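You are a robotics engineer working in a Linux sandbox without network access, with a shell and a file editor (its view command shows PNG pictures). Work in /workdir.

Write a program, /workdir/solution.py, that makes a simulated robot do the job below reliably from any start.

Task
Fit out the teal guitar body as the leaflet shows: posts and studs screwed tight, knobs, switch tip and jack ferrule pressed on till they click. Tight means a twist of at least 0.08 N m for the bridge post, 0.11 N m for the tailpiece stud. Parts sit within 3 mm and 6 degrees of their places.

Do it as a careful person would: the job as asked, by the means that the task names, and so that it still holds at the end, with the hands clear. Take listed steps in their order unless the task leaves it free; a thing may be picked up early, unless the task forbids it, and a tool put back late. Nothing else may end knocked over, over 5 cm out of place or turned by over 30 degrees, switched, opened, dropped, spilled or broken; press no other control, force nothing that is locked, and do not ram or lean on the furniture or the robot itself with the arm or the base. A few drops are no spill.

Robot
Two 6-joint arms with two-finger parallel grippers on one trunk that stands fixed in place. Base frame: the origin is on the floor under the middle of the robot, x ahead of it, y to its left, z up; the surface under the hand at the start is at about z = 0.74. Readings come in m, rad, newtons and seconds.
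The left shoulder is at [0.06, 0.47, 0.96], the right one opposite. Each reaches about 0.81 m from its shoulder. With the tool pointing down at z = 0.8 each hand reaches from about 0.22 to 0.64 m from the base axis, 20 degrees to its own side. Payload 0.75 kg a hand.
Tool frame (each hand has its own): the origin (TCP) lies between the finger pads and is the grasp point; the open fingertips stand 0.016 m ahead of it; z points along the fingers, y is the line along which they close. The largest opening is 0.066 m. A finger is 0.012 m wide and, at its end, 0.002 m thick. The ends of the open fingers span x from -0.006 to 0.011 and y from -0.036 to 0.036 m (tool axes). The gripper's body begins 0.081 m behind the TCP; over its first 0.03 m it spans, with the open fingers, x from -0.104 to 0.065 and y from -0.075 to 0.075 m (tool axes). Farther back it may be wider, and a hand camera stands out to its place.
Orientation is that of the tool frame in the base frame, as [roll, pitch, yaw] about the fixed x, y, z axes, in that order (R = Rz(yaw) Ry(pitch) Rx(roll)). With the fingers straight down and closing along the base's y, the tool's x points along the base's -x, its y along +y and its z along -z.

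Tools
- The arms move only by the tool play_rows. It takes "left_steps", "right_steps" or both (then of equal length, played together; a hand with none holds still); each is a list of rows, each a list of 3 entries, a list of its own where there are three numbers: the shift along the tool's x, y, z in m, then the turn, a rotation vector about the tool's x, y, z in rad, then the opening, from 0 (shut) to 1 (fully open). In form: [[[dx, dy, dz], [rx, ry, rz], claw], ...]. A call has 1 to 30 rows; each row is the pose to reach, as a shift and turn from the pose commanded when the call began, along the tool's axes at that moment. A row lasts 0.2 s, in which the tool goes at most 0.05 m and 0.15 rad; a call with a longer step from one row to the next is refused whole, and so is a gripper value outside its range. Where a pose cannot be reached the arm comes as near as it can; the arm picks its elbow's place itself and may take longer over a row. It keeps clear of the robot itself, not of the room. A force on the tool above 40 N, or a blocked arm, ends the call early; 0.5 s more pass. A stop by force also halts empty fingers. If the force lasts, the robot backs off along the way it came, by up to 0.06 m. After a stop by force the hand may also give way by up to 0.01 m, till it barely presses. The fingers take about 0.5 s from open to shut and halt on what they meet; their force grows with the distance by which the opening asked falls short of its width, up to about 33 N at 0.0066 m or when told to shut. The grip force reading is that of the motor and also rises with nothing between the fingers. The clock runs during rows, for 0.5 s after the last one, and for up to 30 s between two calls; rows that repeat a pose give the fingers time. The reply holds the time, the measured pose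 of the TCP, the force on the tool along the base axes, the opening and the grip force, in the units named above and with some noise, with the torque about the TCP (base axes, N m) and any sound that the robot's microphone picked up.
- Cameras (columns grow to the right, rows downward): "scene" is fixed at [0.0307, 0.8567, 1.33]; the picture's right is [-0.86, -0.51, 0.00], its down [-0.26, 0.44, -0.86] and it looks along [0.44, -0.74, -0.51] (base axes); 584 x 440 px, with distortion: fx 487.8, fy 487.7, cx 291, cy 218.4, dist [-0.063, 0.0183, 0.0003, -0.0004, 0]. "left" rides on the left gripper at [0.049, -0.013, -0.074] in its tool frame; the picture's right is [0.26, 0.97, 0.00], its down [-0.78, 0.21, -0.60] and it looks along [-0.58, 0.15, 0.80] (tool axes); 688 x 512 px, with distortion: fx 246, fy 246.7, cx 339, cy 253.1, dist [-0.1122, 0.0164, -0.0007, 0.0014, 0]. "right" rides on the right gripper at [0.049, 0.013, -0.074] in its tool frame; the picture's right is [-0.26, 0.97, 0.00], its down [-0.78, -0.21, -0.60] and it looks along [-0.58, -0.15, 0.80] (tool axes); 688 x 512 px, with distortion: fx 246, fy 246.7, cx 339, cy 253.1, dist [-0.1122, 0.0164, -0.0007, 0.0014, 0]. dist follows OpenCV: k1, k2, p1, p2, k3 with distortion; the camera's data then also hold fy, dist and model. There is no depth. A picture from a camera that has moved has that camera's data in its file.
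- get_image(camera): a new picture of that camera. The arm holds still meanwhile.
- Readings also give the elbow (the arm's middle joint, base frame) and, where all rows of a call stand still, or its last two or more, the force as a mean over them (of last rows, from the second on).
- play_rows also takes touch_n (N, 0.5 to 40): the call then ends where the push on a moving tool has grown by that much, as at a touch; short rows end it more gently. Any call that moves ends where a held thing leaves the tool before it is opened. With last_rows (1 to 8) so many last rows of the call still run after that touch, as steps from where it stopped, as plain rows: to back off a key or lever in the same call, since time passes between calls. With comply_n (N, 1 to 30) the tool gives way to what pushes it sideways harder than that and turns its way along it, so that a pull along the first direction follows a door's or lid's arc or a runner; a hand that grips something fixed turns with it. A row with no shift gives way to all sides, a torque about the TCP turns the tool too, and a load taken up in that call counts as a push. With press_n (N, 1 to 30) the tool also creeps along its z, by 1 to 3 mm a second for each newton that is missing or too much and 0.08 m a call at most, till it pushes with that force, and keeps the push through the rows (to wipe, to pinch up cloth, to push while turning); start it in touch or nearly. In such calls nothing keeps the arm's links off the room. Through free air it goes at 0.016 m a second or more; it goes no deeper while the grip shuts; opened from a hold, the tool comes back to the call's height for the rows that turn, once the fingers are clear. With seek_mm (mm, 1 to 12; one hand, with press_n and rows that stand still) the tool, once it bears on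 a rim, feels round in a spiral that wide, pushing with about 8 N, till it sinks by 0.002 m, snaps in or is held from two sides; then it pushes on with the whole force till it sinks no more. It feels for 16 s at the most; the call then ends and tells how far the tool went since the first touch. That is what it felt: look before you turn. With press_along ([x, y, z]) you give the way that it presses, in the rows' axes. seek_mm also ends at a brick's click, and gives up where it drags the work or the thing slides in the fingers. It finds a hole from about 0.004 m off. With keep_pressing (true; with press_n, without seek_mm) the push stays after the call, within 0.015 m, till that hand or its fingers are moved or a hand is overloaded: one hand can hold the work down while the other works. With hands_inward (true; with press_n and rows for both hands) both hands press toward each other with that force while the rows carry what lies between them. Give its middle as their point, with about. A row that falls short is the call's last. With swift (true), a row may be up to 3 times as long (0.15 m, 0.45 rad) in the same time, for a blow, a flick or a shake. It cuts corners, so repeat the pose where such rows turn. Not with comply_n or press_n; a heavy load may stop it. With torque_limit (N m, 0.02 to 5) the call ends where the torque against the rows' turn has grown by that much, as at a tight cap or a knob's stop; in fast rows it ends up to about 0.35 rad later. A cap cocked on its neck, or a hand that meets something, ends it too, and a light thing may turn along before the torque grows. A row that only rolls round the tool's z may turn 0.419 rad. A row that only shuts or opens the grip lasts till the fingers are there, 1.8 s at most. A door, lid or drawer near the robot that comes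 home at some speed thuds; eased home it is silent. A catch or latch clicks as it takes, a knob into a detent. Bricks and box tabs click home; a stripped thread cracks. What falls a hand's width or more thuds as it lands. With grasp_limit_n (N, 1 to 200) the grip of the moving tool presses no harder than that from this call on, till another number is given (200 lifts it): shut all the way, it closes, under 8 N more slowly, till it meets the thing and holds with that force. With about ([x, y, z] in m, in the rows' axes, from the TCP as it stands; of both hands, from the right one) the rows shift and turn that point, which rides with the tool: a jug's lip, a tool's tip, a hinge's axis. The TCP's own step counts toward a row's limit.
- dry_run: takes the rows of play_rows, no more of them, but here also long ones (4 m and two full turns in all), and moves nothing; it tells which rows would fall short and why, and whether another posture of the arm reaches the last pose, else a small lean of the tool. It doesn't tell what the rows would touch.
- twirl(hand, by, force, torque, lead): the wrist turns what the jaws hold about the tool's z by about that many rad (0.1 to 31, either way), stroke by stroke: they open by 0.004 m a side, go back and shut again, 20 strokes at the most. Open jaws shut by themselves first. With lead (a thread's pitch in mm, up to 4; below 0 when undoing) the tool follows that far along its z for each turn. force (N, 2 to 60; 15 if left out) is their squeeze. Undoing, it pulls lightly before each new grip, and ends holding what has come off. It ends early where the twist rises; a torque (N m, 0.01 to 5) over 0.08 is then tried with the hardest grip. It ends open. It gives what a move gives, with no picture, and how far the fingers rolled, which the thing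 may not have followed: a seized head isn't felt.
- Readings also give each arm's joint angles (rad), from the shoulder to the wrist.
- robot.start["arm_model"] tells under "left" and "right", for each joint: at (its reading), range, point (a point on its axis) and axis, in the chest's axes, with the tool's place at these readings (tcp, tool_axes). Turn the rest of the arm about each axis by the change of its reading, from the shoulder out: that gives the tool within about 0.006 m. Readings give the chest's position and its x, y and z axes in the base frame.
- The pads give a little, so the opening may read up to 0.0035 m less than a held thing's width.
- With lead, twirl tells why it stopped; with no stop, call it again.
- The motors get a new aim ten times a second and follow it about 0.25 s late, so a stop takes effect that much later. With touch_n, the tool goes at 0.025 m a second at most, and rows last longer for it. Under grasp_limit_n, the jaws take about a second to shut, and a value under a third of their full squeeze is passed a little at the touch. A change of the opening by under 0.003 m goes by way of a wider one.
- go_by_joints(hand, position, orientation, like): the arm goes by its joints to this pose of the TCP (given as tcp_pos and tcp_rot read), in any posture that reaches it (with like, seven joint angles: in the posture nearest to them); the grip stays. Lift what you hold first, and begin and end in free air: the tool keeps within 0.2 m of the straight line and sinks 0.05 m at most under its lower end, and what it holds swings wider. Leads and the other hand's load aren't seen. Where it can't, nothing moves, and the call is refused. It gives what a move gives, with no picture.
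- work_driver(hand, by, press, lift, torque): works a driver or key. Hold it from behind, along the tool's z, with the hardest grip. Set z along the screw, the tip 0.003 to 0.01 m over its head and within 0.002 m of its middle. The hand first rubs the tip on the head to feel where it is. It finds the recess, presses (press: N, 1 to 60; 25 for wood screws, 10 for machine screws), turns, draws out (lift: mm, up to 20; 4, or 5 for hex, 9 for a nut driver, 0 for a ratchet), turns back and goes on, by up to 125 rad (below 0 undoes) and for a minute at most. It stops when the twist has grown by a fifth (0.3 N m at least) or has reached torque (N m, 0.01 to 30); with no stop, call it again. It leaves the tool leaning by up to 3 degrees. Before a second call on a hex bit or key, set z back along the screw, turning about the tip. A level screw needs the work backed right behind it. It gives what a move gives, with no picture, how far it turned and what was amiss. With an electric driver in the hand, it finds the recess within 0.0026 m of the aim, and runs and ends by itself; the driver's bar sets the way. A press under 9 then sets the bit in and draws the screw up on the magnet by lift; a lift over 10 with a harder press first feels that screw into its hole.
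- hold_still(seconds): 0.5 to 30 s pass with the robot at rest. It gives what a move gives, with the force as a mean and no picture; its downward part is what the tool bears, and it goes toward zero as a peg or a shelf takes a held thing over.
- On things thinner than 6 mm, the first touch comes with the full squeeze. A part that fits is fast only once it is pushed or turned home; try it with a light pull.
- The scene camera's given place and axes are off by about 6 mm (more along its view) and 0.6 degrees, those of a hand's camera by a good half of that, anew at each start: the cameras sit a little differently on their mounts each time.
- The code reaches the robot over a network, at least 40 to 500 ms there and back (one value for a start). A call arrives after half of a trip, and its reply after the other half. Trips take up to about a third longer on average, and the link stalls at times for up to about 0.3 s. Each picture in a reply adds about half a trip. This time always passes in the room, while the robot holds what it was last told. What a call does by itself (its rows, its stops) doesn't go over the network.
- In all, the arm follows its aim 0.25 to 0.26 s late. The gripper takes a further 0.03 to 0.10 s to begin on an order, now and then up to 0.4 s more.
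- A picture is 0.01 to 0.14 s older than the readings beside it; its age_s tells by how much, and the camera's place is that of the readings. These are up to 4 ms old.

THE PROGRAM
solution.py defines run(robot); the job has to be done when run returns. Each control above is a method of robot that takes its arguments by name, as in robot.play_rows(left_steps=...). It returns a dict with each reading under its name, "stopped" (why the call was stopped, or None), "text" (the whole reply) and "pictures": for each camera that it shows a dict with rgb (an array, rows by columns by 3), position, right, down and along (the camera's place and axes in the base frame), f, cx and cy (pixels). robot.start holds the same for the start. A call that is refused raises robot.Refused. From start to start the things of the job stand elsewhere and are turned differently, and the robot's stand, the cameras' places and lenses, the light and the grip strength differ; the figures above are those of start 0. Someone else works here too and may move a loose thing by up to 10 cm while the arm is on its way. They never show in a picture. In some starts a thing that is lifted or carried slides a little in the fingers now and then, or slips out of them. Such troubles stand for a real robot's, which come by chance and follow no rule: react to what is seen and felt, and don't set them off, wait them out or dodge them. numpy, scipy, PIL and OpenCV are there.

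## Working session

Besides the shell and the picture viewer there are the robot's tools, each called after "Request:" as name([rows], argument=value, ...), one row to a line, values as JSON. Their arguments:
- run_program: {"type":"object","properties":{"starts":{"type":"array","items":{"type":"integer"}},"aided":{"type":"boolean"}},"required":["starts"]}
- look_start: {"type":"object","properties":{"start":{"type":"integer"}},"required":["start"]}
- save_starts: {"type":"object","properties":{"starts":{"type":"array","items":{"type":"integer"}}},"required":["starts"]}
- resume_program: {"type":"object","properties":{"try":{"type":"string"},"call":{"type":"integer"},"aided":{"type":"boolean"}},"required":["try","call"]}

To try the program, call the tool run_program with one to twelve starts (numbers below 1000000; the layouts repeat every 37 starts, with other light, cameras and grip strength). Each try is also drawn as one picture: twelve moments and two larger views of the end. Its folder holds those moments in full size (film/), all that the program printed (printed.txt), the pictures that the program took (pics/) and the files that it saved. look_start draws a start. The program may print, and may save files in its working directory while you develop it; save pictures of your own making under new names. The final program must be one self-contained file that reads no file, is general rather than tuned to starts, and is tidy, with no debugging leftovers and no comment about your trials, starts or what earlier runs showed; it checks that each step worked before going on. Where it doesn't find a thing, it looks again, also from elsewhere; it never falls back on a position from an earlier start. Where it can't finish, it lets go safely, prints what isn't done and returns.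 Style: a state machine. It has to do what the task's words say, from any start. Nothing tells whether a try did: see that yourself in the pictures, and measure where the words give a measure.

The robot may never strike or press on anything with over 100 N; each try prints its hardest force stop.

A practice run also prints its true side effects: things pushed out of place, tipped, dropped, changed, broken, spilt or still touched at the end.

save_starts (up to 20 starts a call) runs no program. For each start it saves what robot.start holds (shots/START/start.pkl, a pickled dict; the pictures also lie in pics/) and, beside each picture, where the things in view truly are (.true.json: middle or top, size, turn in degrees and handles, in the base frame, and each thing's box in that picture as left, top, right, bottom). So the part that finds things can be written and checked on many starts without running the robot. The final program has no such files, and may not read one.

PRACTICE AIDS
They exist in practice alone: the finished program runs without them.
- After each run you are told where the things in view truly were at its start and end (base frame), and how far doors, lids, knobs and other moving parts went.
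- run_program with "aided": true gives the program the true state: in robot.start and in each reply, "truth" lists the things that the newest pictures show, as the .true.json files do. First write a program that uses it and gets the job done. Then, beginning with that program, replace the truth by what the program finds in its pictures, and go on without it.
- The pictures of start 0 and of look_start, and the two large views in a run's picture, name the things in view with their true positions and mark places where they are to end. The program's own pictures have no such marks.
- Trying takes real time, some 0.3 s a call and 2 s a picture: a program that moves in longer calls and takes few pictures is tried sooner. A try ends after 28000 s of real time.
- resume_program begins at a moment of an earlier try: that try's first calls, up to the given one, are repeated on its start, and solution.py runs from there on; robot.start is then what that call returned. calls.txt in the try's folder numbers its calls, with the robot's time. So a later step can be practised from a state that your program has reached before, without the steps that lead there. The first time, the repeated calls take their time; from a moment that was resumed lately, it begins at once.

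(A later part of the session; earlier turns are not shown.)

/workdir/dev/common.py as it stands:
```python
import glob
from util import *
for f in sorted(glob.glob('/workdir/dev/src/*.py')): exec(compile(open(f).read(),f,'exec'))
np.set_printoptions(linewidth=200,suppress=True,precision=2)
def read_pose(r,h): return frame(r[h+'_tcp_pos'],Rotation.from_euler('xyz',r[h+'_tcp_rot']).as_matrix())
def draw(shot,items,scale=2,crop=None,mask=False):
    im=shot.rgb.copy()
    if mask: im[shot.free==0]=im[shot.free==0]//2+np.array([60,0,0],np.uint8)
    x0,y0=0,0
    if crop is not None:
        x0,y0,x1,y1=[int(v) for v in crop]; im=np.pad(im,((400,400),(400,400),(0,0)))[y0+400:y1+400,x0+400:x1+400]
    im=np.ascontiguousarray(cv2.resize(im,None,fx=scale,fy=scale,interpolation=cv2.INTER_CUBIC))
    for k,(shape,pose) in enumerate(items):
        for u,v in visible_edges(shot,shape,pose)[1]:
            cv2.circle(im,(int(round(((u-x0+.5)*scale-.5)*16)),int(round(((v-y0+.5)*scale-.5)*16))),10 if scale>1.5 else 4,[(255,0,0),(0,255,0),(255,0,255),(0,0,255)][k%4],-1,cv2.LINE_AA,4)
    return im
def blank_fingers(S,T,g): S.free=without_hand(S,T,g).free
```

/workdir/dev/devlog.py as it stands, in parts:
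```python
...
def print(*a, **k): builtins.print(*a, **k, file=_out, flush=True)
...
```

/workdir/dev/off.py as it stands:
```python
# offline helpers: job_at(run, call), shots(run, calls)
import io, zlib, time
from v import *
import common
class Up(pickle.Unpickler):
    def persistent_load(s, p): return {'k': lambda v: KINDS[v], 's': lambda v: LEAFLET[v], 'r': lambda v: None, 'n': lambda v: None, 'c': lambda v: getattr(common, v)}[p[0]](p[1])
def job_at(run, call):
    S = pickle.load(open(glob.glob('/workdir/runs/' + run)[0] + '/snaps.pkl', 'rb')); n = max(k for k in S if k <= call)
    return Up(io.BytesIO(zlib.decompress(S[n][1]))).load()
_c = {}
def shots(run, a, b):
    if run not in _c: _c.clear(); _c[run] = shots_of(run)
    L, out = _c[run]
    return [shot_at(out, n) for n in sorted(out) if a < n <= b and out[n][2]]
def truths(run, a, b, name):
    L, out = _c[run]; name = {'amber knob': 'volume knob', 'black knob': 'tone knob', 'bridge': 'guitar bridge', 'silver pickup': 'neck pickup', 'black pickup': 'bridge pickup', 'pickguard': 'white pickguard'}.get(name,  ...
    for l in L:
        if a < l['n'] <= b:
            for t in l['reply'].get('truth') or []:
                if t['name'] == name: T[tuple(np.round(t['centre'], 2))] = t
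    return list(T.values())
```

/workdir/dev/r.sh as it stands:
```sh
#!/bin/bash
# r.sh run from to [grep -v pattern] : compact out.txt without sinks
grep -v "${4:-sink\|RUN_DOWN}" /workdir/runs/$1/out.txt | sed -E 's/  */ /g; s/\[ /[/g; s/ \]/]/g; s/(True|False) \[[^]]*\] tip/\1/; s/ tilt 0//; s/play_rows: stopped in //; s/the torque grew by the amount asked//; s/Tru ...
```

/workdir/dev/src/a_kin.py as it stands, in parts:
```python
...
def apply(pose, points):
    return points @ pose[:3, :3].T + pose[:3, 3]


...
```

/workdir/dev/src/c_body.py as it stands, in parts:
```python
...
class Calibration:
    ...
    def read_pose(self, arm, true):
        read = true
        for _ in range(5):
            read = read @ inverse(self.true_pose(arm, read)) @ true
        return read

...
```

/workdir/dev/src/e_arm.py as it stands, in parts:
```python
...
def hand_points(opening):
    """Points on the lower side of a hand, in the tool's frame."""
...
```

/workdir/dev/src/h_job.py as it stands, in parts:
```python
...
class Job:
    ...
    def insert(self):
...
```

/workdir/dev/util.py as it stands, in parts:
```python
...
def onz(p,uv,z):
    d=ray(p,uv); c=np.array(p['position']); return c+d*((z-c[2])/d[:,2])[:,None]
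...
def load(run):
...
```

```bash
cd /workdir/dev; cat src/c_body.py
```

```text
# ---------------------------------------------------------------- the guitar body

# The body's frame: the origin lies on its face between the bridge posts, x points to the neck.
TABLE = 0.74
FACE = TABLE + 45 * MM
POST_HOLES = [(0, 37), (0, -37)]
STUD_HOLES = [(-48, 41), (-48, -41)]
JACK_HOLE = (-134, -50)
VOLUME_POTS = [(-7, -90), (-37, -130)]
TONE_POTS = [(-80, -85), (-98, -125)]
GUARD_PINS = [(50, -70), (160, -75)]
SWITCH = (188, 84)
CAVITIES = [(53, 0), (138, 0)]
POCKETS = [rectangle((39.4, 71.3), at) for at in CAVITIES] + [rectangle((66, 54), (209, 0))]
POCKET_DEPTH = 15
BODY_OUTLINE = np.array([
    (245.7, 39.6), (235.7, 41.9), (224.7, 45.7), (223.4, 54.6), (231.0, 64.2), (249.8, 75.3), (269.2, 83.6),
    (272.7, 96.0), (266.5, 107.4), (249.3, 117.1), (224.9, 123.1), (199.9, 123.9), (169.8, 117.6), (139.0, 106.5),
    (119.7, 98.4), (103.0, 96.2), (85.6, 98.8), (61.0, 110.8), (30.2, 128.4), (-0.1, 142.8), (-40.0, 152.1),
    (-80.0, 146.0), (-111.2, 128.3), (-136.0, 97.6), (-153.1, 58.4), (-162.3, 15.2), (-165.0, -25.1),
    (-161.4, -65.7), (-148.8, -104.3), (-126.8, -134.9), (-95.6, -153.5), (-50.1, -162.5), (-9.5, -156.7),
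    (26.2, -141.0), (57.1, -120.2), (76.1, -109.5), (97.0, -104.6), (119.6, -107.7), (149.7, -115.0),
    (185.0, -123.1), (214.9, -123.2), (238.7, -117.1), (251.7, -107.1), (254.3, -90.0), (232.8, -77.7),
    (212.2, -65.8), (204.2, -52.6), (207.4, -43.9), (225.0, -40.8), (244.9, -39.0)])


class BodyShape(Shape):
    ROUNDING = 3.9

    def __init__(self):
        super().__init__(spacing=3)
        way = np.r_[0, np.cumsum(norm(np.diff(BODY_OUTLINE, axis=0), axis=1))]
        curve, steps = CubicSpline(way, BODY_OUTLINE), np.arange(0, way[-1], 5.0)
        self.rim, self.rim_tangents = np.c_[curve(steps), 0 * steps], np.c_[5 * curve(steps, 1), 0 * steps]
        for at in POST_HOLES + STUD_HOLES:
            self.circle(6.7, 0.2, at).circle(4, 0.2, at, change=DARKER)
        self.circle(8.75, 0.2, JACK_HOLE).circle(6, 0.2, JACK_HOLE, change=DARKER)
        self.loop(POCKETS[0], 0).loop(POCKETS[1], 0)
        for start, end in zip(POCKETS[2], POCKETS[2][1:]):
            self.line((*start, 0), (*end, 0))
        angles = np.radians(np.arange(30, 360, 60))
        for at in VOLUME_POTS + TONE_POTS:
            self.loop(6.2 * np.c_[np.cos(angles), np.sin(angles)] + at, 2.35, 0.7)
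            self.cone(2.85, (2.35, 11), at, (0.5, 1, 0.5))
        for at in GUARD_PINS:
            self.cone(2.4, (0, 5.9), at, (0.5, 1, 0.5))
        squares = (POCKETS + [rectangle((14, 14), at) for at in POST_HOLES + STUD_HOLES + [JACK_HOLE]]
                   + [rectangle((6, 6), at) for at in self.rim[:, :2]])
        self.hollows = [np.c_[square, np.zeros(4)] * MM for square in squares]
        self.walls = [np.array([(*corner, z) for corner in side for z in (0, -POCKET_DEPTH)]) * MM
                      for pocket in POCKETS for side in zip(pocket, np.roll(pocket, 1, 0))]
        self.cone(5.8, (0, 3.9), SWITCH, (0.3, 0, 1)).cone(2, (3.9, 14.5), SWITCH, (0, 1, 0))

    def outlines(self, eye):
        """Adds the far part of the rounded rim, where it stands against the table."""
        outward = np.cross(self.rim_tangents, UP) / norm(self.rim_tangents, axis=1, keepdims=True)
        sight = eye / MM - self.rim
        view = np.c_[(sight * outward).sum(1), sight[:, 2] + self.ROUNDING]
        view /= norm(view, axis=1, keepdims=True)
        points = self.rim + self.ROUNDING * (outward * (view[:, 1:] - 1) - UP * (view[:, :1] + 1))
        far = view[:, 0] < -0.02
        return super().outlines(eye) + [self.rows(points[far], self.rim_tangents[far], 0.3, TEALER)]


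def depth_in_body(points):
    """How far points of the body's frame lie inside its outline, in mm."""
    outline = BODY_OUTLINE.astype(np.float32)
    return np.array([cv2.pointPolygonTest(outline, (x / MM, y / MM), True) for x, y, _ in points])


def cover(maps, points, signs, pose):
    """The level pose, searched widely around the given one, at which the maps best match the points' signs."""
    for step, count in ((16 * MM, 14), (6 * MM, 3), (2 * MM, 3)):
        steps = np.arange(-count, count + 1) * step
        shifts = np.array([(x, y, 0) for x in steps for y in steps])[:, None]
        turned = [pose @ spun(3 * turn) for turn in steps if abs(turn) < 0.1]
        scores = np.array([sum(sample(values, shot.project(apply(each, points) + shifts)) @ signs
                               for shot, values in maps) for each in turned])
        turn, shift = np.unravel_index(scores.argmax(), scores.shape)
        pose = shifted(turned[turn], shifts[shift, 0])
    return pose


def cover_teal(shot, pose):
    grid = np.array([(x, y, 0) for x in range(-210, 330, 12) for y in range(-210, 210, 12)]) * MM
    depth = depth_in_body(grid)
    keep = (depth > -40) & ~((abs(grid[:, 1]) < 50 * MM) & (grid[:, 0] > 28 * MM))
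    teal = np.where((shot.image[..., 1] < -8) & (shot.image[..., 2] < 0), 1, -1).astype(np.float32) * shot.free
    return cover([(shot, teal)], grid[keep], np.sign(depth[keep]), pose)


def on_leaflet(across, up):
    """A point of the leaning leaflet, from the middle of its lower edge."""
    return np.array([0.5 * up, across, 2 + 0.866 * up]) * MM


def find_leaflet(shots, body):
    """Lays the white margin of the leaflet onto the shots."""
    pairs = [((y, 9), (y, 0), (-12 * MM, 0, 0)) for y in range(-200, 201, 16)]
    pairs += [((side * 203, up), (side * 226, up), 0) for side in (1, -1) for up in range(10, 290, 14)]
    points = np.array([(on_leaflet(*inner), on_leaflet(*outer) + off) for inner, outer, off in pairs]).reshape(-1, 3)
    whiteness = [shot.image[..., 0] - 3 * norm(shot.image[..., 1:], axis=2) for shot in shots]
    maps = [(shot, np.clip(white - 100, -60, 60) * shot.free) for shot, white in zip(shots, whiteness)]
    return cover(maps, points, np.tile([1, -1], len(pairs)), frame((body[0, 3] + 0.25, body[1, 3], TABLE)))


def search_body(shot, guess, pivot):
    """Fits the body to a shot whose camera is known only roughly."""
    start, best, dice = cover_teal(shot, guess), Fit(guess), np.random.default_rng(0)
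    for attempt in range(16):
        scatter = dice.normal(size=6) * (4 * MM, 4 * MM, 10 * MM, 0.04, 0.04, 0.02) * min(attempt, 1)
        rough = fit_shape([shot], BODY, twisted(start, scatter), looseness(20, 6), (16, 16, 12, 9, 6, 6, 4, 3))
        fit = fit_shape([shot], BODY, rough.pose, looseness(20, 6), (3, 2, 1.5), pivot)
        best = max(best, fit, key=lambda each: each.support)
        if best.support > 0.78:
            break
    return best


BODY = BodyShape()


# ---------------------------------------------------------------- calibration

class Calibration:
    """A Kalman filter over the body's place and the errors of both arms.

    An arm's errors are its joints' offsets, the twist of its base, the twist of its hand,
    the stretch of its two long links and the give of its forearm.
    """

    ARM = np.array([25, 6, 7, 50, 45, 45, 1.5, 1.5, 0.5, 4, 4, 1, 0.3, 0.3, 0.9, 2, 2, 2, 2.5, 2.5, 40]) * 1e-3
    BODY = np.array([0.1, 0.1, 0.0002, 0.3])
    UNMODELLED = np.diag(np.repeat([0.25 * MM, 0.001], 3) ** 2)
    PLACES = {"left": slice(4, 25), "right": slice(25, 46)}

    def __init__(self, body):
        self.state = np.r_[body[:3, 3], yaw_of(body), np.zeros(42)]
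        self.spread = np.diag(np.r_[self.BODY, self.ARM, self.ARM] ** 2)

    def body(self, state=None):
        state = self.state if state is None else state
        return frame(state[:3], rot_z(state[3]))

    def true_pose(self, arm, read, state=None):
        errors = (self.state if state is None else state)[self.PLACES[arm.name]]
        q = arm.linkage.joints(read)
        tool, points, axes = arm.linkage.chain(q)
        offsets = errors[:6] + np.eye(6)[3] * errors[20] * np.cross(tool[:3, 3] - points[3], axes[3])[2]
        pose = twisted(arm.linkage.tool(q + offsets) @ inverse(tool) @ read, errors[6:12], points[0])
        pose = shifted(pose, errors[18:20] @ np.diff(points[1:4], axis=0))
        return pose @ frame(errors[12:15], rot(errors[15:18]))

    def read_pose(self, arm, true):
        read = true
        for _ in range(5):
            read = read @ inverse(self.true_pose(arm, read)) @ true
        return read

    def misfit(self, arm, read, seen, state):
        """The twist from the modelled tool to the tool that sees the body so, and its slopes."""
        def twist(values):
            return twist_between(self.true_pose(arm, read, values), self.body(values) @ inverse(seen))
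        here = twist(state)
        return here, np.array([twist(state + step) - here for step in np.eye(len(state)) * 1e-6]).T / 1e-6

    def doubt(self, arm, read):
        """The covariance of the body's pose against the tool, about the tool's origin."""
        seen = inverse(self.true_pose(arm, read)) @ self.body()
        slopes = self.misfit(arm, read, seen, self.state)[1]
        return slopes @ self.spread @ slopes.T + self.UNMODELLED

    def learn(self, arm, read, seen, information):
        """Takes in the body's pose as it was seen in the tool's frame."""
        noise, state = 3 * np.linalg.inv(information + looseness(100, 30)) + self.UNMODELLED, self.state
        for _ in range(3):
            misfit, slopes = self.misfit(arm, read, seen, state)
            gain = self.spread @ slopes.T @ np.linalg.inv(slopes @ self.spread @ slopes.T + noise)
            state = self.state - gain @ (misfit + slopes @ (self.state - state))
        kept = np.eye(len(state)) - gain @ slopes
        self.state, self.spread = state, kept @ self.spread @ kept.T + gain @ noise @ gain.T
        self.spread[self.PLACES[arm.name], self.PLACES[arm.name]] += np.diag((0.004 * self.ARM) ** 2)

    def loosen_body(self, distance):
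        self.spread[:4, :4] += np.diag(np.array([1, 1, 0, 5]) * distance) ** 2
```

```bash
cd /workdir/dev; for s in 2 6 8 10 12 15; do python3 s.py 022_start$s; done | grep -v "^[0-9]* #[0-9]* R!" | awk '{printf "%s | ", $0} /calls/ {print ""}' | sed -E 's/ #[0-9]+ / /g' | fold -w 4000
```

```text
== 022_start2 | survey -stud body [460.7 185.7 785. -88.5] | 0 R12f D L0> I V83,83, | 1 R0f D L0> I(stir4)> I V81,81, | 2 R12f D L0> I> I V86,86, | 3 R0f D L0> I V71,79, | 4 S#340 SC(cal2.7):e13/0.77t88=t90 R44ff2 D L0> I V69,71, | 5 R0f D L0> I V76,77, | 6 R16f D L0> I V76,77, | 7 R24> I V68,80,72,66, | 8 R24f D L0> I V85,86, | 9 R20f D L0> I V83,83, | 10 L4> I V77,76, | 11 L4> I*p V92,93, | 12 L28> I(stir4)> I V88,88, | 13 L24> I*(stir4)p V74,88,73,78, | 14 L0> Ip* V81,82, | 15 L4> I*p V89,89, | 16 L4> Ip* V93,94, | 17 L0> I*p {#840 heard: pop} V96,96, PUSH* V95,95, W | calls 855 pics 110 sim 1467 wall 1328 cpu 143 mem 289 left [] | 
== 022_start6 | survey -post body [465.7 74. 784.9 -90.4] | 0 R4f D L8(cal2.4)> I V85,86, | 1 S#79 S#98 SC:e8/0.56t125=t126 R136(c37.9)(f46)t91 D S#148 SC:e8/0.56t57=t60 R28> I V68,73, | 0 R {SLIP#218} V81,81, R! 20.8 T!0.57 T!0.03 V92,92, | 2 R24f D L4> I V83,84, | 3 R0f D L0>> I V74,78, | 4 R0(f26) S#396 SC:e12/0.76t87=t90 R44>> I V91,92, | 3 R {SLIP#484} V(cal3.4)37,59,82,(cal8.9)82,82, R! 39.1 T!0.29 T!0.35 V82,83, | 5 R0f D L4> I V73,76, | 6 R20> I V69,69, | 7 R0>> I(stir4) V76,78, | 8 R20> I V89,89, | 9 R0> I V80,80, | 10 L8> I V79,79, | 11 L0>> I*p V81,82, | 12 L0f D R12> I V90,90, | 13 L0ff D R8> I*p V74,76, | 14 L0(f03) S#804 SC:e17/0.82t0=t0 L12> I*p V89,89, | 15 L0> I*p V84,84, | 16 L0> I*p V95,95, | 17 L0> I*p V95,95, W | calls 909 pics 136 sim 1871 wall 1601 cpu 233 mem 292 left [] | 
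== 022_start8 | survey -stud body [465.8 22.6 785. -90.9] | 0 R24>(cal1.9) I V76,80, | 1 R12> I V80,81, | 2 R0f D L0> I V83,83, | 3 R0f D L8> I V79,79, | 4 S#335 S#354 SC:no S#384 SC:e11/0.69t148=t147 R120(c35.8)~t90 D S#434 SC(cal1.9):e12/0.76t87=t90 R44>> I V90,92, | 5 R16>> I V89,89, | 6 R8> I V70,72,63,63, | 7 R0> I V75,77, | 8 R8> I V88,88, | 9 R4> I V81,81, | 10 L16> I V72,73, | 11 L36>> Ip* V83,87, | 12 L0f D R0~> I V90,90, | 13 L0f D R4> I*(stir5)p V58,69, PUSH V46,62,55,64, | 14 L4> I*p V84,84, | 15 L0> I*p V83,83, | 16 L0> I*p V96,97, | 17 L0> I*p V95,95, W | calls 939 pics 119 sim 1617 wall 1481 cpu 202 mem 289 left [] | 
== 022_start10 | survey body [465.4 73.2 785. -90.5] | 0 R0f D L8> I(stir4) V82,82, | 1 R20> I V76,78, | 2 R0f D L0> I V75,76, | 3 R0fff D L0> I V78,76, | 4 R0f D L0> I V70,70, | 5 R0f D L0> I V75,76, | 6 R22fff D L8>> I V68,71,59,62, | 7 R4> I V78,78, | 8 R20f D L12> I V83,83, | 9 R4> I V80,80, | 10 L8> I V81,81, | 11 L0>> I*p V89,89, | 12 L0f D R12~>? I(stir4) V89,89, | 13 L4f D R8>> I*p V61,64, | 14 L12> I*p V87,87, | 15 L32> I*p V85,79, | 16 L0> I*p V94,94, | 17 L0> I*p V95,95, W | calls 802 pics 104 sim 1585 wall 1374 cpu 118 mem 292 left [] | 
== 022_start12 | survey -ferrule body [417.1 172.2 785. -90.6] | 0 R0f D L0> I V79,79, | 1 R0f D L0> I V88,88, | 2 R4f D L0> I> I V83,83, | 3 R0f D L0>> I V81,83, | 4 R0f D L0> I V61,65, | 5 R4 {#450 right hand out of reach, approached as far as the arm can: row 2 (row 2: the arm would meet t} {#451 right hand out of reach, approached as far as the arm can: row 2 (row 2: the arm would meet t} {#453 right hand out of reach, approached as far as the arm can: row 2 (row 2: the arm would meet t}~f D L0> I V77,78, | 6 R8f D L0> I(stir4) V74,75, | 7 R16>> I(stir4) V77,76, | 8 R12f D L0> I V82,82, | 9 R16>(cal3.0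) I V88,88, | 10 L4> I V78,79, | 11 S#635 SC:e14/0.85t0 L0>> I*p V88,88, | 12 L20> I(stir4)> I V88,88, | 13 L20> I*p V87,90, | 14 L4> I*p V81,81, | 15 L0> I*p V88,88, | 16 L8> I*p V91,91, | 17 L4> I*p V93,94, W | calls 807 pics 106 sim 1566 wall 1381 cpu 138 mem 289 left [] | 
== 022_start15 | survey body [455.9 182.1 785. -89.7] | 0 R0(f02) S#48 SC:e8/0.57t59=t59 R44f D L0>> I V86,85, | 1 R0f D L0>> I V77,76, | 2 R12f D L0> I V79,79, | 3 R0f D L0> I(stir4) V79,82, | 4 R0f D L0> I V70,72, | 5 R0f D L4> I V73,75, | 6 R16f D L0> I(stir4) V75,72, | 7 R20> I V69,80,78,78, | 8 R0t D L0> I V81,82, | 9 R28> I V85,85, | 10 L4> I V76,76, | 11 L0>> I*p V87,89, | 12 L24> I(stir4)>(cal2.0)f D L24>f D L24f D L24>> I V86,86, | 13 L24> I*p V81,84, | 14 L0> Ip* V81,81, | 15 L4> Ip* V83,83, | 16 L0> I*p V94,93, | 17 L4> I*p V93,94, W | calls 826 pics 116 sim 1510 wall 1379 cpu 146 mem 289 left [] | 
```

```bash
cd /workdir/dev; show(){ n=$(bash r.sh $1 1 9999 | grep -n "$2" | head -1 | cut -d: -f1); bash r.sh $1 $((n-$3)) $((n+$4)); echo; }; show 022_start6 '#218 ' 8 3; show 022_start6 '#484 ' 10 22; show 022_start14 '#360 ' 8 1; show 022_start2 '#840 ' 8 3; grep -A12 " PRESS #83" /workdir/runs/022_start2/out.txt | cut -c1-120
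```

```text
 travel#202 [-1.1 -1.1 -0.3] gap 28.1
 cal#203 [-0.8 0.4 -1.4]
 settled#208 
 roll#210 5.40  [0.3 0.2 -1.3] lvl -6.0 gap 18.5 lag 13.2 T 0.01 Fz 0 yaw -57 foot 777
 roll#211 -5.39  [0.1 -0.4 -0.1] lvl -7.1 gap 27.5 lag -5.9 T 0.00 Fz 0 yaw -57 foot 777
 roll#212 5.40  [0.6 -0. -0.7] lvl -7.1 gap 18.5 lag 7.6 T 0.02 Fz 0 yaw 2 foot 776
 roll#213 -5.39  [1.7 -1.4 3.5] lvl -8.1 gap 27.5 lag -4.7 T 0.02 Fz 0 yaw 1 foot 776
 settled#216 
 !#218 row 15 (left hand): the held thing left the tool;M
 roll#219 5.40 False [2.2 -0.6 2.3] lvl -8.1 gap 3.6 lag -0.5 T -0.01 Fz 2 yaw 85 foot 775
 VERIFY #221 t464
 cal#223 [0.4 -0.3 1.]

 roll#467 5.40  [0.2 0.1 -1.] lvl -8.3 gap 15.8 lag 7.3 T -0.03 Fz 0 yaw -27 foot 775
 roll#468 -5.39  [-0.9 0.9 -0.5] lvl -9.4 gap 24.7 lag -7.7 T 0.01 Fz 0 yaw -27 foot 775
 roll#469 5.40  [-1.1 0.4 -0.4] lvl -9.4 gap 15.6 lag 10.9 T 0.06 Fz 0 yaw 35 foot 774
 roll#470 -5.38  [-0.5 -0.1 0.8] lvl -10.4 gap 24.7 lag -8.2 T -0.01 Fz 0 yaw 35 foot 774
 roll#471 3.68  [-0.1 0.6 -0.] lvl -10.4 gap 15.6 lag 10.3 T 0.07 Fz 2 yaw -168 foot 773
 roll#472 -3.67  [-1.4 1.6 0.4] lvl -11.2 gap 24.7 lag -7.8 T 0.02 Fz 0 yaw -168 foot 773
 settled#473 
 roll#475 2.85  [3.8 -5.2 -3.7] lvl -11.2 gap 15.6 lag 19.0 T 0.10 Fz 0 yaw 35 foot 773
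 roll#478 -2.84  [2.5 1.3 4.] lvl -11.7 gap 24.7 lag -4.3 T -0.04 Fz -2 yaw 35 foot 773
 settled#482 
 !#484 row 27 (left hand): the held thing left the tool;M
 roll#485 2.85 False [-1.2 -5.9 0.1] lvl -11.7 gap 0.0 lag -0.5 T 0.00 Fz -2 yaw 32 foot 773
 VERIFY #487 t1063
 cal#489 [0.4 3.4 -0.8]
 fit#489 0.37 [0.7 -0.4 1.9 0.5 1.1 -0.1]
 fit#489 0.59 [0.8 -0.1 5.8 2.1 8.8 -0.4]
 fit#493 0.82 [7.3 -0.7 -0.4 0.1 0.1 -1.4]
 cal#493 [-8.9 1.5 0.5]
 fit#493 0.82 [-0.1 0. -0.4 0. 0.5 -0.]
 fit#493 0.82 [-0.3 0. -0.5 0.1 1.1 -0.]
 REACH_SCREW #493 t1070
 travel#494 [-0.1 1.3 -2.8] gap 25.0
 cal#495 [0.4 0.2 -0.5]
 settled#502 
 !#504 row 5 (left hand): ;M
 roll#505 2.85 False [1. 0.2 0.8] lvl -11.7 gap 15.6 lag 1.2 T 0.01 Fz 5 yaw 32 foot 773
 roll#506 -0.29  [0.2 -0.6 1.] lvl -11.8 gap 24.7 lag -11.4 T -0.06 Fz 0 yaw 32 foot 773
 TIGHTEN #506 t1095
 !#507 row 16 (left hand): ;M
 roll#508 0.60 False [0.9 0.5 1.] lvl -11.8 gap 15.3 lag -8.1 T -0.04 Fz 4 yaw 29 foot 773
 roll#509 -0.29  [-0. -0.3 2.] lvl -11.8 gap 25.3 lag -10.4 T -0.05 Fz 1 yaw 29 foot 773
 TIGHTEN #509 t1105
 settled#512 

 roll#343 -1.49  [0.2 -1.7 2.2] lvl -6.4 gap 25.0 lag -7.2 T 0.01 Fz 1 yaw -130 foot 778
 settled#349 
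 roll#351 1.50  [0. -1.9 1.6] lvl -6.4 gap 15.8 lag 4.6 T -0.03 Fz 0 yaw 139 foot 778
 roll#352 -1.49  [1.2 -1.7 3.5] lvl -6.7 gap 24.8 lag -6.7 T 0.01 Fz 0 yaw 139 foot 778
 settled#353 
 roll#355 1.50  [0.3 -1.9 3.3] lvl -6.7 gap 15.7 lag 0.8 T 0.04 Fz 1 yaw 52 foot 777
 roll#356 -1.49  [0.4 -1. 2.6] lvl -7.0 gap 24.7 lag -8.8 T 0.00 Fz 0 yaw 52 foot 777
 settled#358 
 !#360 row 4 (left hand): the held thing left the tool;M
 roll#361 1.50 False [3.4 -1.7 11.9] lvl -7.0 gap 0.0 lag -0.5 T 0.02 Fz 1 yaw 7 foot 777

 fit#833 0.93 [-0.3 0.1 0.4 0.2 0.4 0.]
 inspect  [-0.2 0. -0.1 0. 0.1 0.]
 INSERT #833 t1441
 stir[11.5 8.8 1.1 1.] [-0.2 0.2 8.6 0.1] F [-1 0 3]
 stir[8.6 3.6 1.1 2.5] [0.2 -0.4 3.2 0.2] F [0 0 5]
 !#838 play_rows: heard: snap
 stir[3.2 2. 1.1 2.5] [0.3 -0.1 2.2 -0.] F [0 -1 8]
 PRESS #838 t1449
 !#840 play_rows: heard: pop
 VERIFY #841 t1452
 fit#843 0.96 [-0.3 0.5 0.2 0.5 0.2 -0.]
 fit#843 0.96 [-0.3 0.6 0.2 0.8 0.2 0.]

 PRESS #838 t1449
   !#840 play_rows: heard: pop
 VERIFY #841 t1452
   fit#843 0.96 [-0.3  0.5  0.2  0.5  0.2 -0. ]
   fit#843 0.96 [-0.3  0.6  0.2  0.8  0.2  0. ]
 PUSH_HOME #843 t1453
    gap 0.0 25.8
    travel#845 [-1.2  2.4 -2.5] gap 0.0
    sink[10.3] [ 0.9 -1.6 12.8 -0.1] F [1 0 3]
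    sink[7.3] [ 0.6 -1.3  8.3  0. ] F [ 1 -2  2]
   !#848 play_rows: heard: snap
    sink[1.8 2. ] [-0.6 -0.2  2.2  0.1] F [ 1 -2  7]
    sink[1.7 7. ] [-0.5 -0.2  2.1  0. ] F [ 0  0 14]
```

```bash
cd /workdir/dev; sed -n '/^STEP 12/,/^STEP 13/p' /workdir/runs/022_start15/out.txt | grep -v "sink\|cal#\|travel" | cut -c1-140 | sed -E 's/  */ /g'; grep '#450' /workdir/runs/022_start12/out.txt
```

```text
STEP 12 switch washer #645 t1247
 PLAN #645 t1247
 plan left cost 3.2 gcost 0.0 lean 24 seats 1 [ 2.8 -2.8 0.7] places 18 width 33
 APPROACH #645 t1247
 fit#647 0.89 [ 0.1 -1.2 0.1 -0. 0.2 -0. ]
 TAKE #647 t1251
 settled#650 True
 gap 32.0 33.0
 CARRY #651 t1255
 dest 1 [540.6 -3.7 785. ] tilt 0 lean 24 cost 17.9 stretch 0.594
 fit#653 0.90 [-0.4 0.3 0.4 -0.1 0.6 0.7]
 inspect True [-0.7 0.1 -0.1 0.2 -0.1 -4. ]
 INSERT #653 t1261
 stir[3.9 1.2 1.1 1. ] [ 1.2 -1. 2.7 -0. ] F [ 9 -8 7]
 stir[1.7 1.2 1.9 2. ] [ 0.9 -0. 3. 0.3] F [-4 3 2]
 stir[1.7 1.2 2.7 3. ] [ 1. -1.1 2.8 0.2] F [ 2 -2 5]
 stir[1.7 1.2 3.5 3. ] [ 0.4 -0.1 2.9 0.2] F [-4 4 4]
 CARRY #660 t1277
 dest 1 [540.6 -3.7 785. ] tilt 0 lean 24 cost 35.3 stretch 0.593
 fit#662 0.91 [ 0.2 -0.2 0.9 -8. -6.7 -0.1]
 inspect True [ 0.2 -0.1 -0.8 0.2 -10.5 -0.4]
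 dest 0 [525.2 124. 785. ] tilt 0 lean 14 cost 34.3 stretch 0.538
 fit#664 0.93 [ 0.1 -0. -0.2 -0.1 -0.3 -0.1]
 inspect True [-0. -0. -0. -0. -0.1 0.2]
 SET_DOWN #664 t1283
 PLAN #672 t1292
 plan left cost 3.1 gcost 0.0 lean 24 seats 1 [ 2.8 -2.8 0.7] places 18 width 33
 APPROACH #672 t1292
 fit#674 0.95 [ 0.4 -0. -0.2 -0.1 0.1 -0. ]
 TAKE #674 t1295
 settled#681 True
 gap 29.6 32.7
 CARRY #682 t1304
 dest 1 [540.4 -4.3 785.1] tilt 0 lean 24 cost 2.0 stretch 0.596
 fit#684 0.62 [-0.8 1.8 -0. 0. 0. -0.1]
 fit#684 0.93 [ -4.6 5. -2.6 -15.4 -16.8 -2.5]
 inspect True [ 6.5 0.2 -0.2 0.3 -22.7 2.3]
 dest 0 [525.3 124. 785. ] tilt 0 lean 1 cost 0.4 stretch 0.584
 fit#686 0.94 [-0. -0. 0. -0.2 -0.3 0. ]
 inspect True [ 0.1 -0. -0. 0.1 -0. -0.1]
 SET_DOWN #686 t1312
 PLAN #692 t1319
 plan left cost 3.1 gcost 0.0 lean 24 seats 1 [-0. -4. 0.7] places 18 width 33
 APPROACH #692 t1319
 fit#694 0.95 [-0.5 0.2 -0.3 -0.1 0.1 -0. ]
 TAKE #694 t1323
 settled#700 True
 gap 29.2 33.0
 CARRY #701 t1330
 dest 0 [525.3 28. 785. ] tilt 0 lean 24 cost 1.0 stretch 0.564
 fit#703 0.93 [-0. 0. -0. 0.1 0.1 -0. ]
 inspect True [ 0.2 0. 0.1 0. 0.1 -0.1]
 SET_DOWN #703 t1334
 PLAN #709 t1341
 plan left cost 3.1 gcost 0.0 lean 24 seats 1 [ 1. -3.8 0.7] places 18 width 33
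 APPROACH #709 t1341
 fit#711 0.95 [ 0.5 -0.6 -0.3 -0.1 0.1 -0. ]
 TAKE #711 t1344
 settled#716 True
 gap 29.2 33.2
 CARRY #717 t1351
 dest 1 [540.4 -4.2 785.1] tilt 0 lean 24 cost 2.0 stretch 0.594
 fit#719 0.88 [ 2.2 -1.9 -0.2 1.5 0.1 -3.1]
 inspect True [-4.1 0.2 1.3 0.4 1.1 3.1]
 dest 1 [540.4 -4.2 785.1] tilt 0 lean 25 cost 1.6 stretch 0.586
 fit#721 0.89 [-0.1 0.1 0.1 0.1 0.1 0. ]
 inspect True [-0. 0. 0. -0. 0. -0.]
 INSERT #721 t1356
 stir[3.9 1.2 1.1 1. ] [-0.4 -0.3 0.6 0.1] F [-10 10 4]
 stir[ 0.6 -0.3 1.1 2.5] [ 0.5 -0.8 0.3 -0.2] F [-1 2 8]
 VERIFY #728 t1367
 fit#730 0.86 [ 0.1 -0.1 -0.6 -0.1 0.3 -0. ]
 fit#730 0.86 [ 0.2 -0.1 -0.7 -0.2 0.3 -0. ]
STEP 13 switch tip #730 t1368
   !#450 play_rows: right hand out of reach, approached as far as the arm can: row 2 (row 2: the arm would meet the robot's body; short by 0.004 m and 0.0 rad)
```

```bash
cd /workdir/dev; cat > /tmp/q.py <<'EOF'
import sys; sys.path.insert(0,'/workdir/dev')
from off import *
L=pickle.load(open('/workdir/runs/022_start12/log.pkl','rb'))
for l in L:
    if 444<=l['n']<=460 and 'right_tcp_pos' in l['reply']:
        T=read_pose(l['reply'],'right'); P=apply(T,hand_points(.025))[-26:]
        print(l['n'],T[:3,3]*1e3,'x',T[:3,0],'z',T[:3,2],P[P[:,0].argmin()]*1e3,l['reply']['stopped'],[x[40:] for x in l['reply']['text'].split('\n') if 'reach' in x], l['reply']['right_joint angles'])
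print(L[449]['reply'].keys())
EOF
python3 /tmp/q.py; sed -n '/^STEP 5/,/CARRY/p' /workdir/runs/022_start12/out.txt | cut -c1-140 | sed -E 's/  */ /g'; grep -h "out of reach" /workdir/runs/0{17,18,19,20,21,22}*/out.txt | cut -c1-200 | head -20
```

```text
444 [ 319.3 -374.7  941.5] x [-0.97 -0.26 -0.02] z [ 0.01  0.04 -1.  ] [ 243.79 -361.07 1005.2 ] None [] [0.328, -0.199, 0.0, 2.199, 0.037, 1.119, 0.049]
445 [ 319.3 -374.7  941.5] x [-0.97 -0.26 -0.02] z [ 0.01  0.04 -1.  ] [ 243.79 -361.07 1005.2 ] None [] [0.328, -0.199, 0.0, 2.199, 0.037, 1.119, 0.049]
446 [ 230.9 -237.7  787. ] x [ 0.38 -0.92  0.04] z [ 0.02 -0.03 -1.  ] [ 144.32 -233.    857.53] None [] [0.958, 0.236, 0.0, 2.328, -0.058, 0.597, -0.96]
448 [ 229.2 -237.8  782.3] x [ 0.38 -0.92  0.04] z [ 0.01 -0.04 -1.  ] [ 142.78 -232.32  852.97] None [] [0.965, 0.253, 0.0, 2.327, -0.063, 0.59, -0.946]
449 [ 230.2 -236.6  765.8] x [ 0.39 -0.92  0.04] z [ 0.02 -0.04 -1.  ] [ 143.54 -231.72  836.22] None [] [0.965, 0.309, 0.0, 2.327, -0.07, 0.531, -0.941]
450 [ 230.2 -236.5  763.7] x [ 0.39 -0.92  0.04] z [ 0.02 -0.04 -1.  ] [ 143.53 -231.71  834.12] None ["ar as the arm can: row 2 (row 2: the arm would meet the robot's body; short by 0.004 m and 0.0 rad)"] [0.965, 0.316, 0.0, 2.327, -0.072, 0.524, -0.941]
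451 [ 230.1 -236.6  763.6] x [ 0.39 -0.92  0.04] z [ 0.01 -0.04 -1.  ] [ 143.58 -231.74  834.19] None ["ar as the arm can: row 2 (row 2: the arm would meet the robot's body; short by 0.005 m and 0.0 rad)"] [0.965, 0.316, 0.0, 2.327, -0.072, 0.524, -0.941]
452 [ 230.1 -236.6  763.6] x [ 0.38 -0.92  0.04] z [ 0.01 -0.04 -1.  ] [ 143.59 -231.48  834.19] None [] [0.965, 0.318, 0.0, 2.327, -0.072, 0.524, -0.939]
453 [ 230.1 -236.6  763.6] x [ 0.38 -0.92  0.04] z [ 0.01 -0.04 -1.  ] [ 143.59 -231.48  834.19] None ["ar as the arm can: row 2 (row 2: the arm would meet the robot's body; short by 0.006 m and 0.0 rad)"] [0.965, 0.318, 0.0, 2.327, -0.072, 0.524, -0.939]
454 [ 230.3 -236.2  763.6] x [ 0.38 -0.92  0.04] z [ 0.02 -0.04 -1.  ] [ 143.71 -231.12  834.1 ] None [] [0.965, 0.318, 0.0, 2.327, -0.072, 0.522, -0.939]
455 [ 230.7 -235.2  763.1] x [ 0.38 -0.92  0.04] z [ 0.02 -0.03 -1.  ] [ 143.86 -230.63  833.32] None [] [0.965, 0.318, 0.0, 2.327, -0.072, 0.515, -0.939]
456 [ 230.  -236.9  763.5] x [ 0.39 -0.92  0.04] z [ 0.02 -0.04 -1.  ] [ 143.34 -231.94  833.92] None [] [0.965, 0.316, 0.0, 2.327, -0.073, 0.522, -0.939]
457 [ 230.3 -236.6  763.5] x [ 0.38 -0.92  0.04] z [ 0.02 -0.04 -1.  ] [ 143.59 -231.49  833.84] None [] [0.965, 0.316, 0.0, 2.327, -0.073, 0.52, -0.935]
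458 [ 229.7 -237.2  763.5] x [ 0.38 -0.92  0.04] z [ 0.02 -0.04 -1.  ] [ 143.14 -231.95  834.01] None [] [0.965, 0.316, 0.0, 2.328, -0.072, 0.524, -0.937]
459 [ 230.8 -235.9  763.3] x [ 0.39 -0.92  0.04] z [ 0.02 -0.03 -1.  ] [ 143.92 -231.43  833.48] None [] [0.965, 0.316, 0.0, 2.327, -0.073, 0.517, -0.937]
460 [ 230.6 -236.1  763.7] x [ 0.39 -0.92  0.04] z [ 0.02 -0.04 -1.  ] [ 143.87 -231.25  834.04] None [] [0.965, 0.316, 0.0, 2.327, -0.073, 0.52, -0.937]
dict_keys(['stopped', 'text', 'time', 'left_tcp_pos', 'left_tcp_rot', 'left_contact_force', 'left_wrist_torque', 'left_finger_gap', 'left_grip_force', 'left_joint angles', 'left_elbow', 'right_tcp_pos', 'right_tcp_rot', 'right_contact_force', 'right_wrist_torque', 'right_finger_gap', 'right_grip_force', 'right_joint angles', 'right_elbow', 'right hand out of reach, approached as far as the arm can', "right joints allow a turn about the tool's z of", 'chest position', 'chest axes', 'truth', 'pictures'])
STEP 5 bridge #443 t932
 PLAN #443 t932
 plan right cost 4.4 gcost 0.0 lean 4 seats 1 [-0. -0.2 2.8] places 54 width 14
 APPROACH #445 t939
 travel#446 [-0.7 -0.8 -1.5] gap 38.5
 fit#447 0.85 [ 0.5 2.7 -2.3 0.1 0. -0.1]
 TAKE #447 t943
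 travel#448 [1.5 2.2 0.9] gap 25.5
 sink[9.] [-0.7 -0.9 9. 0.3] F [1 0 4]
 !#450 play_rows: right hand out of reach, approached as far as the arm can: row 2 (row 2: the arm would meet the robot's body; short by 0
 sink[4.] [-0.7 -0.8 6.9 0.4] F [-1 0 3]
 !#451 play_rows: right hand out of reach, approached as far as the arm can: row 2 (row 2: the arm would meet the robot's body; short by 0
 sink[0.2] [-0.8 -0.9 6.8 0.4] F [0 0 3]
 sink[4.] [-0.8 -0.9 6.8 0.2] F [-1 -2 2]
 !#453 play_rows: right hand out of reach, approached as far as the arm can: row 2 (row 2: the arm would meet the robot's body; short by 0
 sink[0.2] [-0.8 -0.9 6.8 0.2] F [ 0 -1 2]
 sink[4.] [-0.6 -0.5 6.8 0.2] F [ 1 2 -1]
 sink[0.2] [-0.2 0.7 6.2 0.3] F [1 2 0]
 sink[4.] [-0.9 -1.2 6.7 0.3] F [ 2 3 -4]
 sink[0.2] [-0.6 -0.9 6.7 0.2] F [1 1 0]
 sink[4.] [-1.2 -1.5 6.7 0.2] F [ 0 2 -5]
 sink[0.2] [-0.1 -0.1 6.4 0.4] F [ 0 0 -1]
 sink[4.] [-0.3 -0.4 6.9 0.4] F [ 1 0 -5]
 sink[0.2] [1. 1.8 6.6 0.3] F [0 1 0]
 sink[4.] [ 0. -0.4 7.1 0. ] F [ 2 3 -4]
 sink[0.2] [ 0.5 0.4 7.1 -0.2] F [-1 -2 3]
 sink[4.] [-0.9 -0.3 7. 0.4] F [ 0 2 -4]
 sink[0.2] [0.3 0.7 7.4 0. ] F [-1 -3 3]
 sink[4.] [-0.6 -1.2 7.4 0.1] F [ 0 1 -4]
 sink[0.2] [1. 1.5 7.2 0. ] F [1 2 1]
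 sink[4.] [ 0. -0. 7.1 0. ] F [ 3 4 -5]
 sink[0.2] [-0.9 0.2 7.1 0.3] F [1 0 1]
 settled#469 False
 gap 12.9 32.9
 CARRY #470 t970
   !#399 play_rows: right hand out of reach, approached as far as the arm can: row 18 (row 18: the arm would meet the robot's body; short by 0.001 m and 0.192 rad)
   !#450 play_rows: right hand out of reach, approached as far as the arm can: row 2 (row 2: the arm would meet the robot's body; short by 0.004 m and 0.0 rad)
   !#451 play_rows: right hand out of reach, approached as far as the arm can: row 2 (row 2: the arm would meet the robot's body; short by 0.005 m and 0.0 rad)
   !#453 play_rows: right hand out of reach, approached as far as the arm can: row 2 (row 2: the arm would meet the robot's body; short by 0.006 m and 0.0 rad)
```

View /workdir/runs/022_start12/pics/000_scene.png

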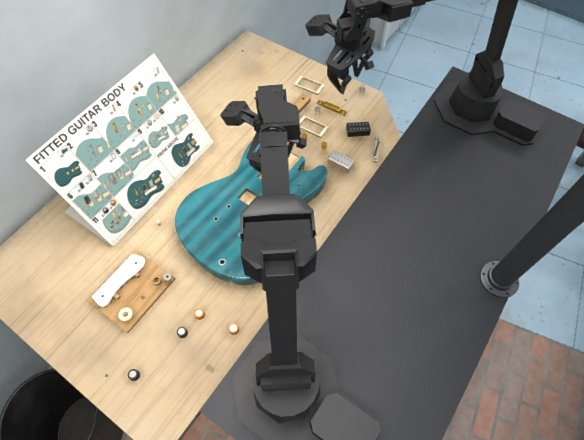

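```bash
cd /workdir/dev; cat /workdir/runs/022_start12/pics/000_scene.json; cat util.py; grep -l "#399 play_rows: right hand out" /workdir/runs/*/out.txt
```

```text
{"position": [-0.0365, 0.5825, 1.7707], "right": [-0.8241, -0.5664, 0.0], "down": [-0.491, 0.7144, -0.4986], "along": [0.2824, -0.4109, -0.8668], "f": 439.9, "cx": 291.0, "cy": 218.4, "fy": 439.7, "dist": [-0.063, 0.0183, 0.0003, -0.0004, 0], "model": "radial", "age_s": 0.024}import numpy as np, cv2, pickle, json
def K(p): return np.array([[p['f'],0,p['cx']],[0,p.get('fy',p['f']),p['cy']],[0,0,1.]])
def Rc(p): return np.stack([p['right'],p['down'],p['along']],1).astype(float)
def ray(p,uv):
    n=cv2.undistortPointsIter(np.array(uv,float).reshape(-1,1,2),K(p),np.array(p['dist'],float),None,None,(3,50,1e-9)).reshape(-1,2)
    return np.c_[n,np.ones(len(n))]@Rc(p).T
def onz(p,uv,z):
    d=ray(p,uv); c=np.array(p['position']); return c+d*((z-c[2])/d[:,2])[:,None]
def sheet(ims,path='/tmp/a.png',cols=3,scale=1.,labels=None):
    out=[]
    for i,im in enumerate(ims):
        im=np.ascontiguousarray(cv2.resize(im,None,fx=scale,fy=scale,interpolation=cv2.INTER_CUBIC if scale>=1 else cv2.INTER_AREA))
        if im.ndim==2: im=cv2.cvtColor(im,cv2.COLOR_GRAY2RGB)
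        if labels is not None:
            cv2.putText(im,str(labels[i]),(3,14),0,0.5,(0,0,0),3); cv2.putText(im,str(labels[i]),(3,14),0,0.5,(255,255,0),1)
        out.append(im)
    H=max(o.shape[0] for o in out); W=max(o.shape[1] for o in out)
    out=[np.pad(o,((0,H-o.shape[0]),(0,W-o.shape[1]),(0,0))) for o in out]
    while len(out)%cols: out.append(np.zeros_like(out[0]))
    cv2.imwrite(path,np.vstack([np.hstack(out[i:i+cols]) for i in range(0,len(out),cols)])[:,:,::-1])
import glob, os
def load(run):
    d=glob.glob('/workdir/runs/'+run)[0]
    L=pickle.load(open(d+'/log.pkl','rb'))
    fs=sorted((f for f in glob.glob(d+'/pics/*.png') if not os.path.basename(f).startswith('000_')),key=lambda f:int(os.path.basename(f).split('_')[0]))
    G=[l for l in L if l['name']=='get_image']; P=[]
    fs=fs[len(fs)-len(G):] if L[0].get("n",1)>1 else fs
    for l,f in zip(G,fs):
        P.append(dict(list(l['reply']['pictures'].values())[0],rgb=np.ascontiguousarray(cv2.imread(f)[:,:,::-1]),hand=l['args']['camera'],before=l['before'],tag=l['tag'],truth=l['reply'].get('truth'),file=f))
    return L,P
/workdir/runs/021_start7/out.txt
```

```bash
cd /workdir/dev; python3 -c "
from util import *
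p=json.load(open('/workdir/runs/022_start12/pics/000_scene.json'))
for z in (.8,.82,.833,.85): print(z,onz(p,[(453,67),(181,439),(300,275),(474,108),(583,128)],z).round(3).tolist())
"; grep -B8 -A6 "#399 play_rows: right hand out" /workdir/runs/021_start7/out.txt | cut -c1-150; cat > /tmp/q.py <<'EOF'
import sys; sys.path.insert(0,'/workdir/dev')
from off import *
L=pickle.load(open('/workdir/runs/021_start7/log.pkl','rb'))
for l in L[395:402]:
    if 'right_tcp_pos' in l['reply']:
        T=read_pose(l['reply'],'right'); P=apply(T,hand_points(.025))[-26:]
        print(l['n'],l['name'],T[:3,3]*1e3,'x',T[:3,0],'z',T[:3,2],P[P[:,0].argmin()]*1e3,l['reply']['stopped'], l['reply']['right_joint angles'])
EOF
python3 /tmp/q.py
```

```text
0.8 [[0.168, -0.641, 0.8], [0.172, 0.668, 0.8], [0.174, 0.238, 0.8], [0.042, -0.51, 0.8], [-0.262, -0.628, 0.8]]
0.82 [[0.164, -0.616, 0.82], [0.168, 0.666, 0.82], [0.17, 0.245, 0.82], [0.04, -0.487, 0.82], [-0.257, -0.603, 0.82]]
0.833 [[0.161, -0.6, 0.833], [0.165, 0.665, 0.833], [0.167, 0.25, 0.833], [0.039, -0.472, 0.833], [-0.254, -0.587, 0.833]]
0.85 [[0.157, -0.578, 0.85], [0.162, 0.663, 0.85], [0.164, 0.256, 0.85], [0.038, -0.453, 0.85], [-0.25, -0.565, 0.85]]
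   cal#367 [-0.  -0.5 -0.5]
   cal#375 [ 0.2 -0.2 -0.4]
   weigh#375  
 SCRUTINISE #375 t860
   cal#388 [-0.3 -0.9 -0.8]
   weigh#388  
 SCRUTINISE #388 t881
   cal#393 [ 0.8 -0.1 -0.6]
   !#399 play_rows: right hand out of reach, approached as far as the arm can: row 18 (row 18: the arm would meet the robot's body; short by 0.001 m a
   cal#401 [ 0.3 -0.1 -0.2]
   weigh#401  
 SEARCH #401 t906
   cal#410 [-0.1  0.3  0.4]
   cal#414 [0.1 0.5 0.3]
   weigh#418 e7/0.50(232,-181,744)t172 e6/0.44(232,-259,749)t4 e7/0.48(232,-138,743)t172 
396 hold_still [ 235.4 -124.6  805.7] x [-0.21  0.98  0.05] z [ 0.03  0.06 -1.  ] [ 149.38 -111.02  875.77] None [1.103, 0.367, 0.0, 1.997, -0.005, 0.709, 2.464]
398 play_rows [ 235.4 -124.8  805.4] x [-0.2   0.98  0.05] z [ 0.03  0.06 -1.  ] [ 149.48 -110.62  875.47] None [1.103, 0.367, 0.0, 1.998, -0.005, 0.707, 2.471]
399 play_rows [ 234.3 -127.5  800.4] x [-0.51 -0.86 -0.05] z [ 0.03  0.04 -1.  ] [ 147.36 -120.77  870.32] None [1.103, 0.382, 0.0, 1.995, -0.01, 0.719, 0.073]
400 hold_still [ 234.4 -127.2  800.4] x [-0.51 -0.86 -0.05] z [ 0.03  0.04 -1.  ] [ 147.46 -120.47  870.32] None [1.103, 0.382, 0.0, 1.993, -0.01, 0.719, 0.073]
402 play_rows [ 233.7 -128.7  870.2] x [-0.51 -0.86 -0.04] z [ 0.02  0.03 -1.  ] [ 146.99 -121.28  940.34] None [1.105, 0.232, 0.0, 1.934, -0.01, 0.937, 0.072]
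```

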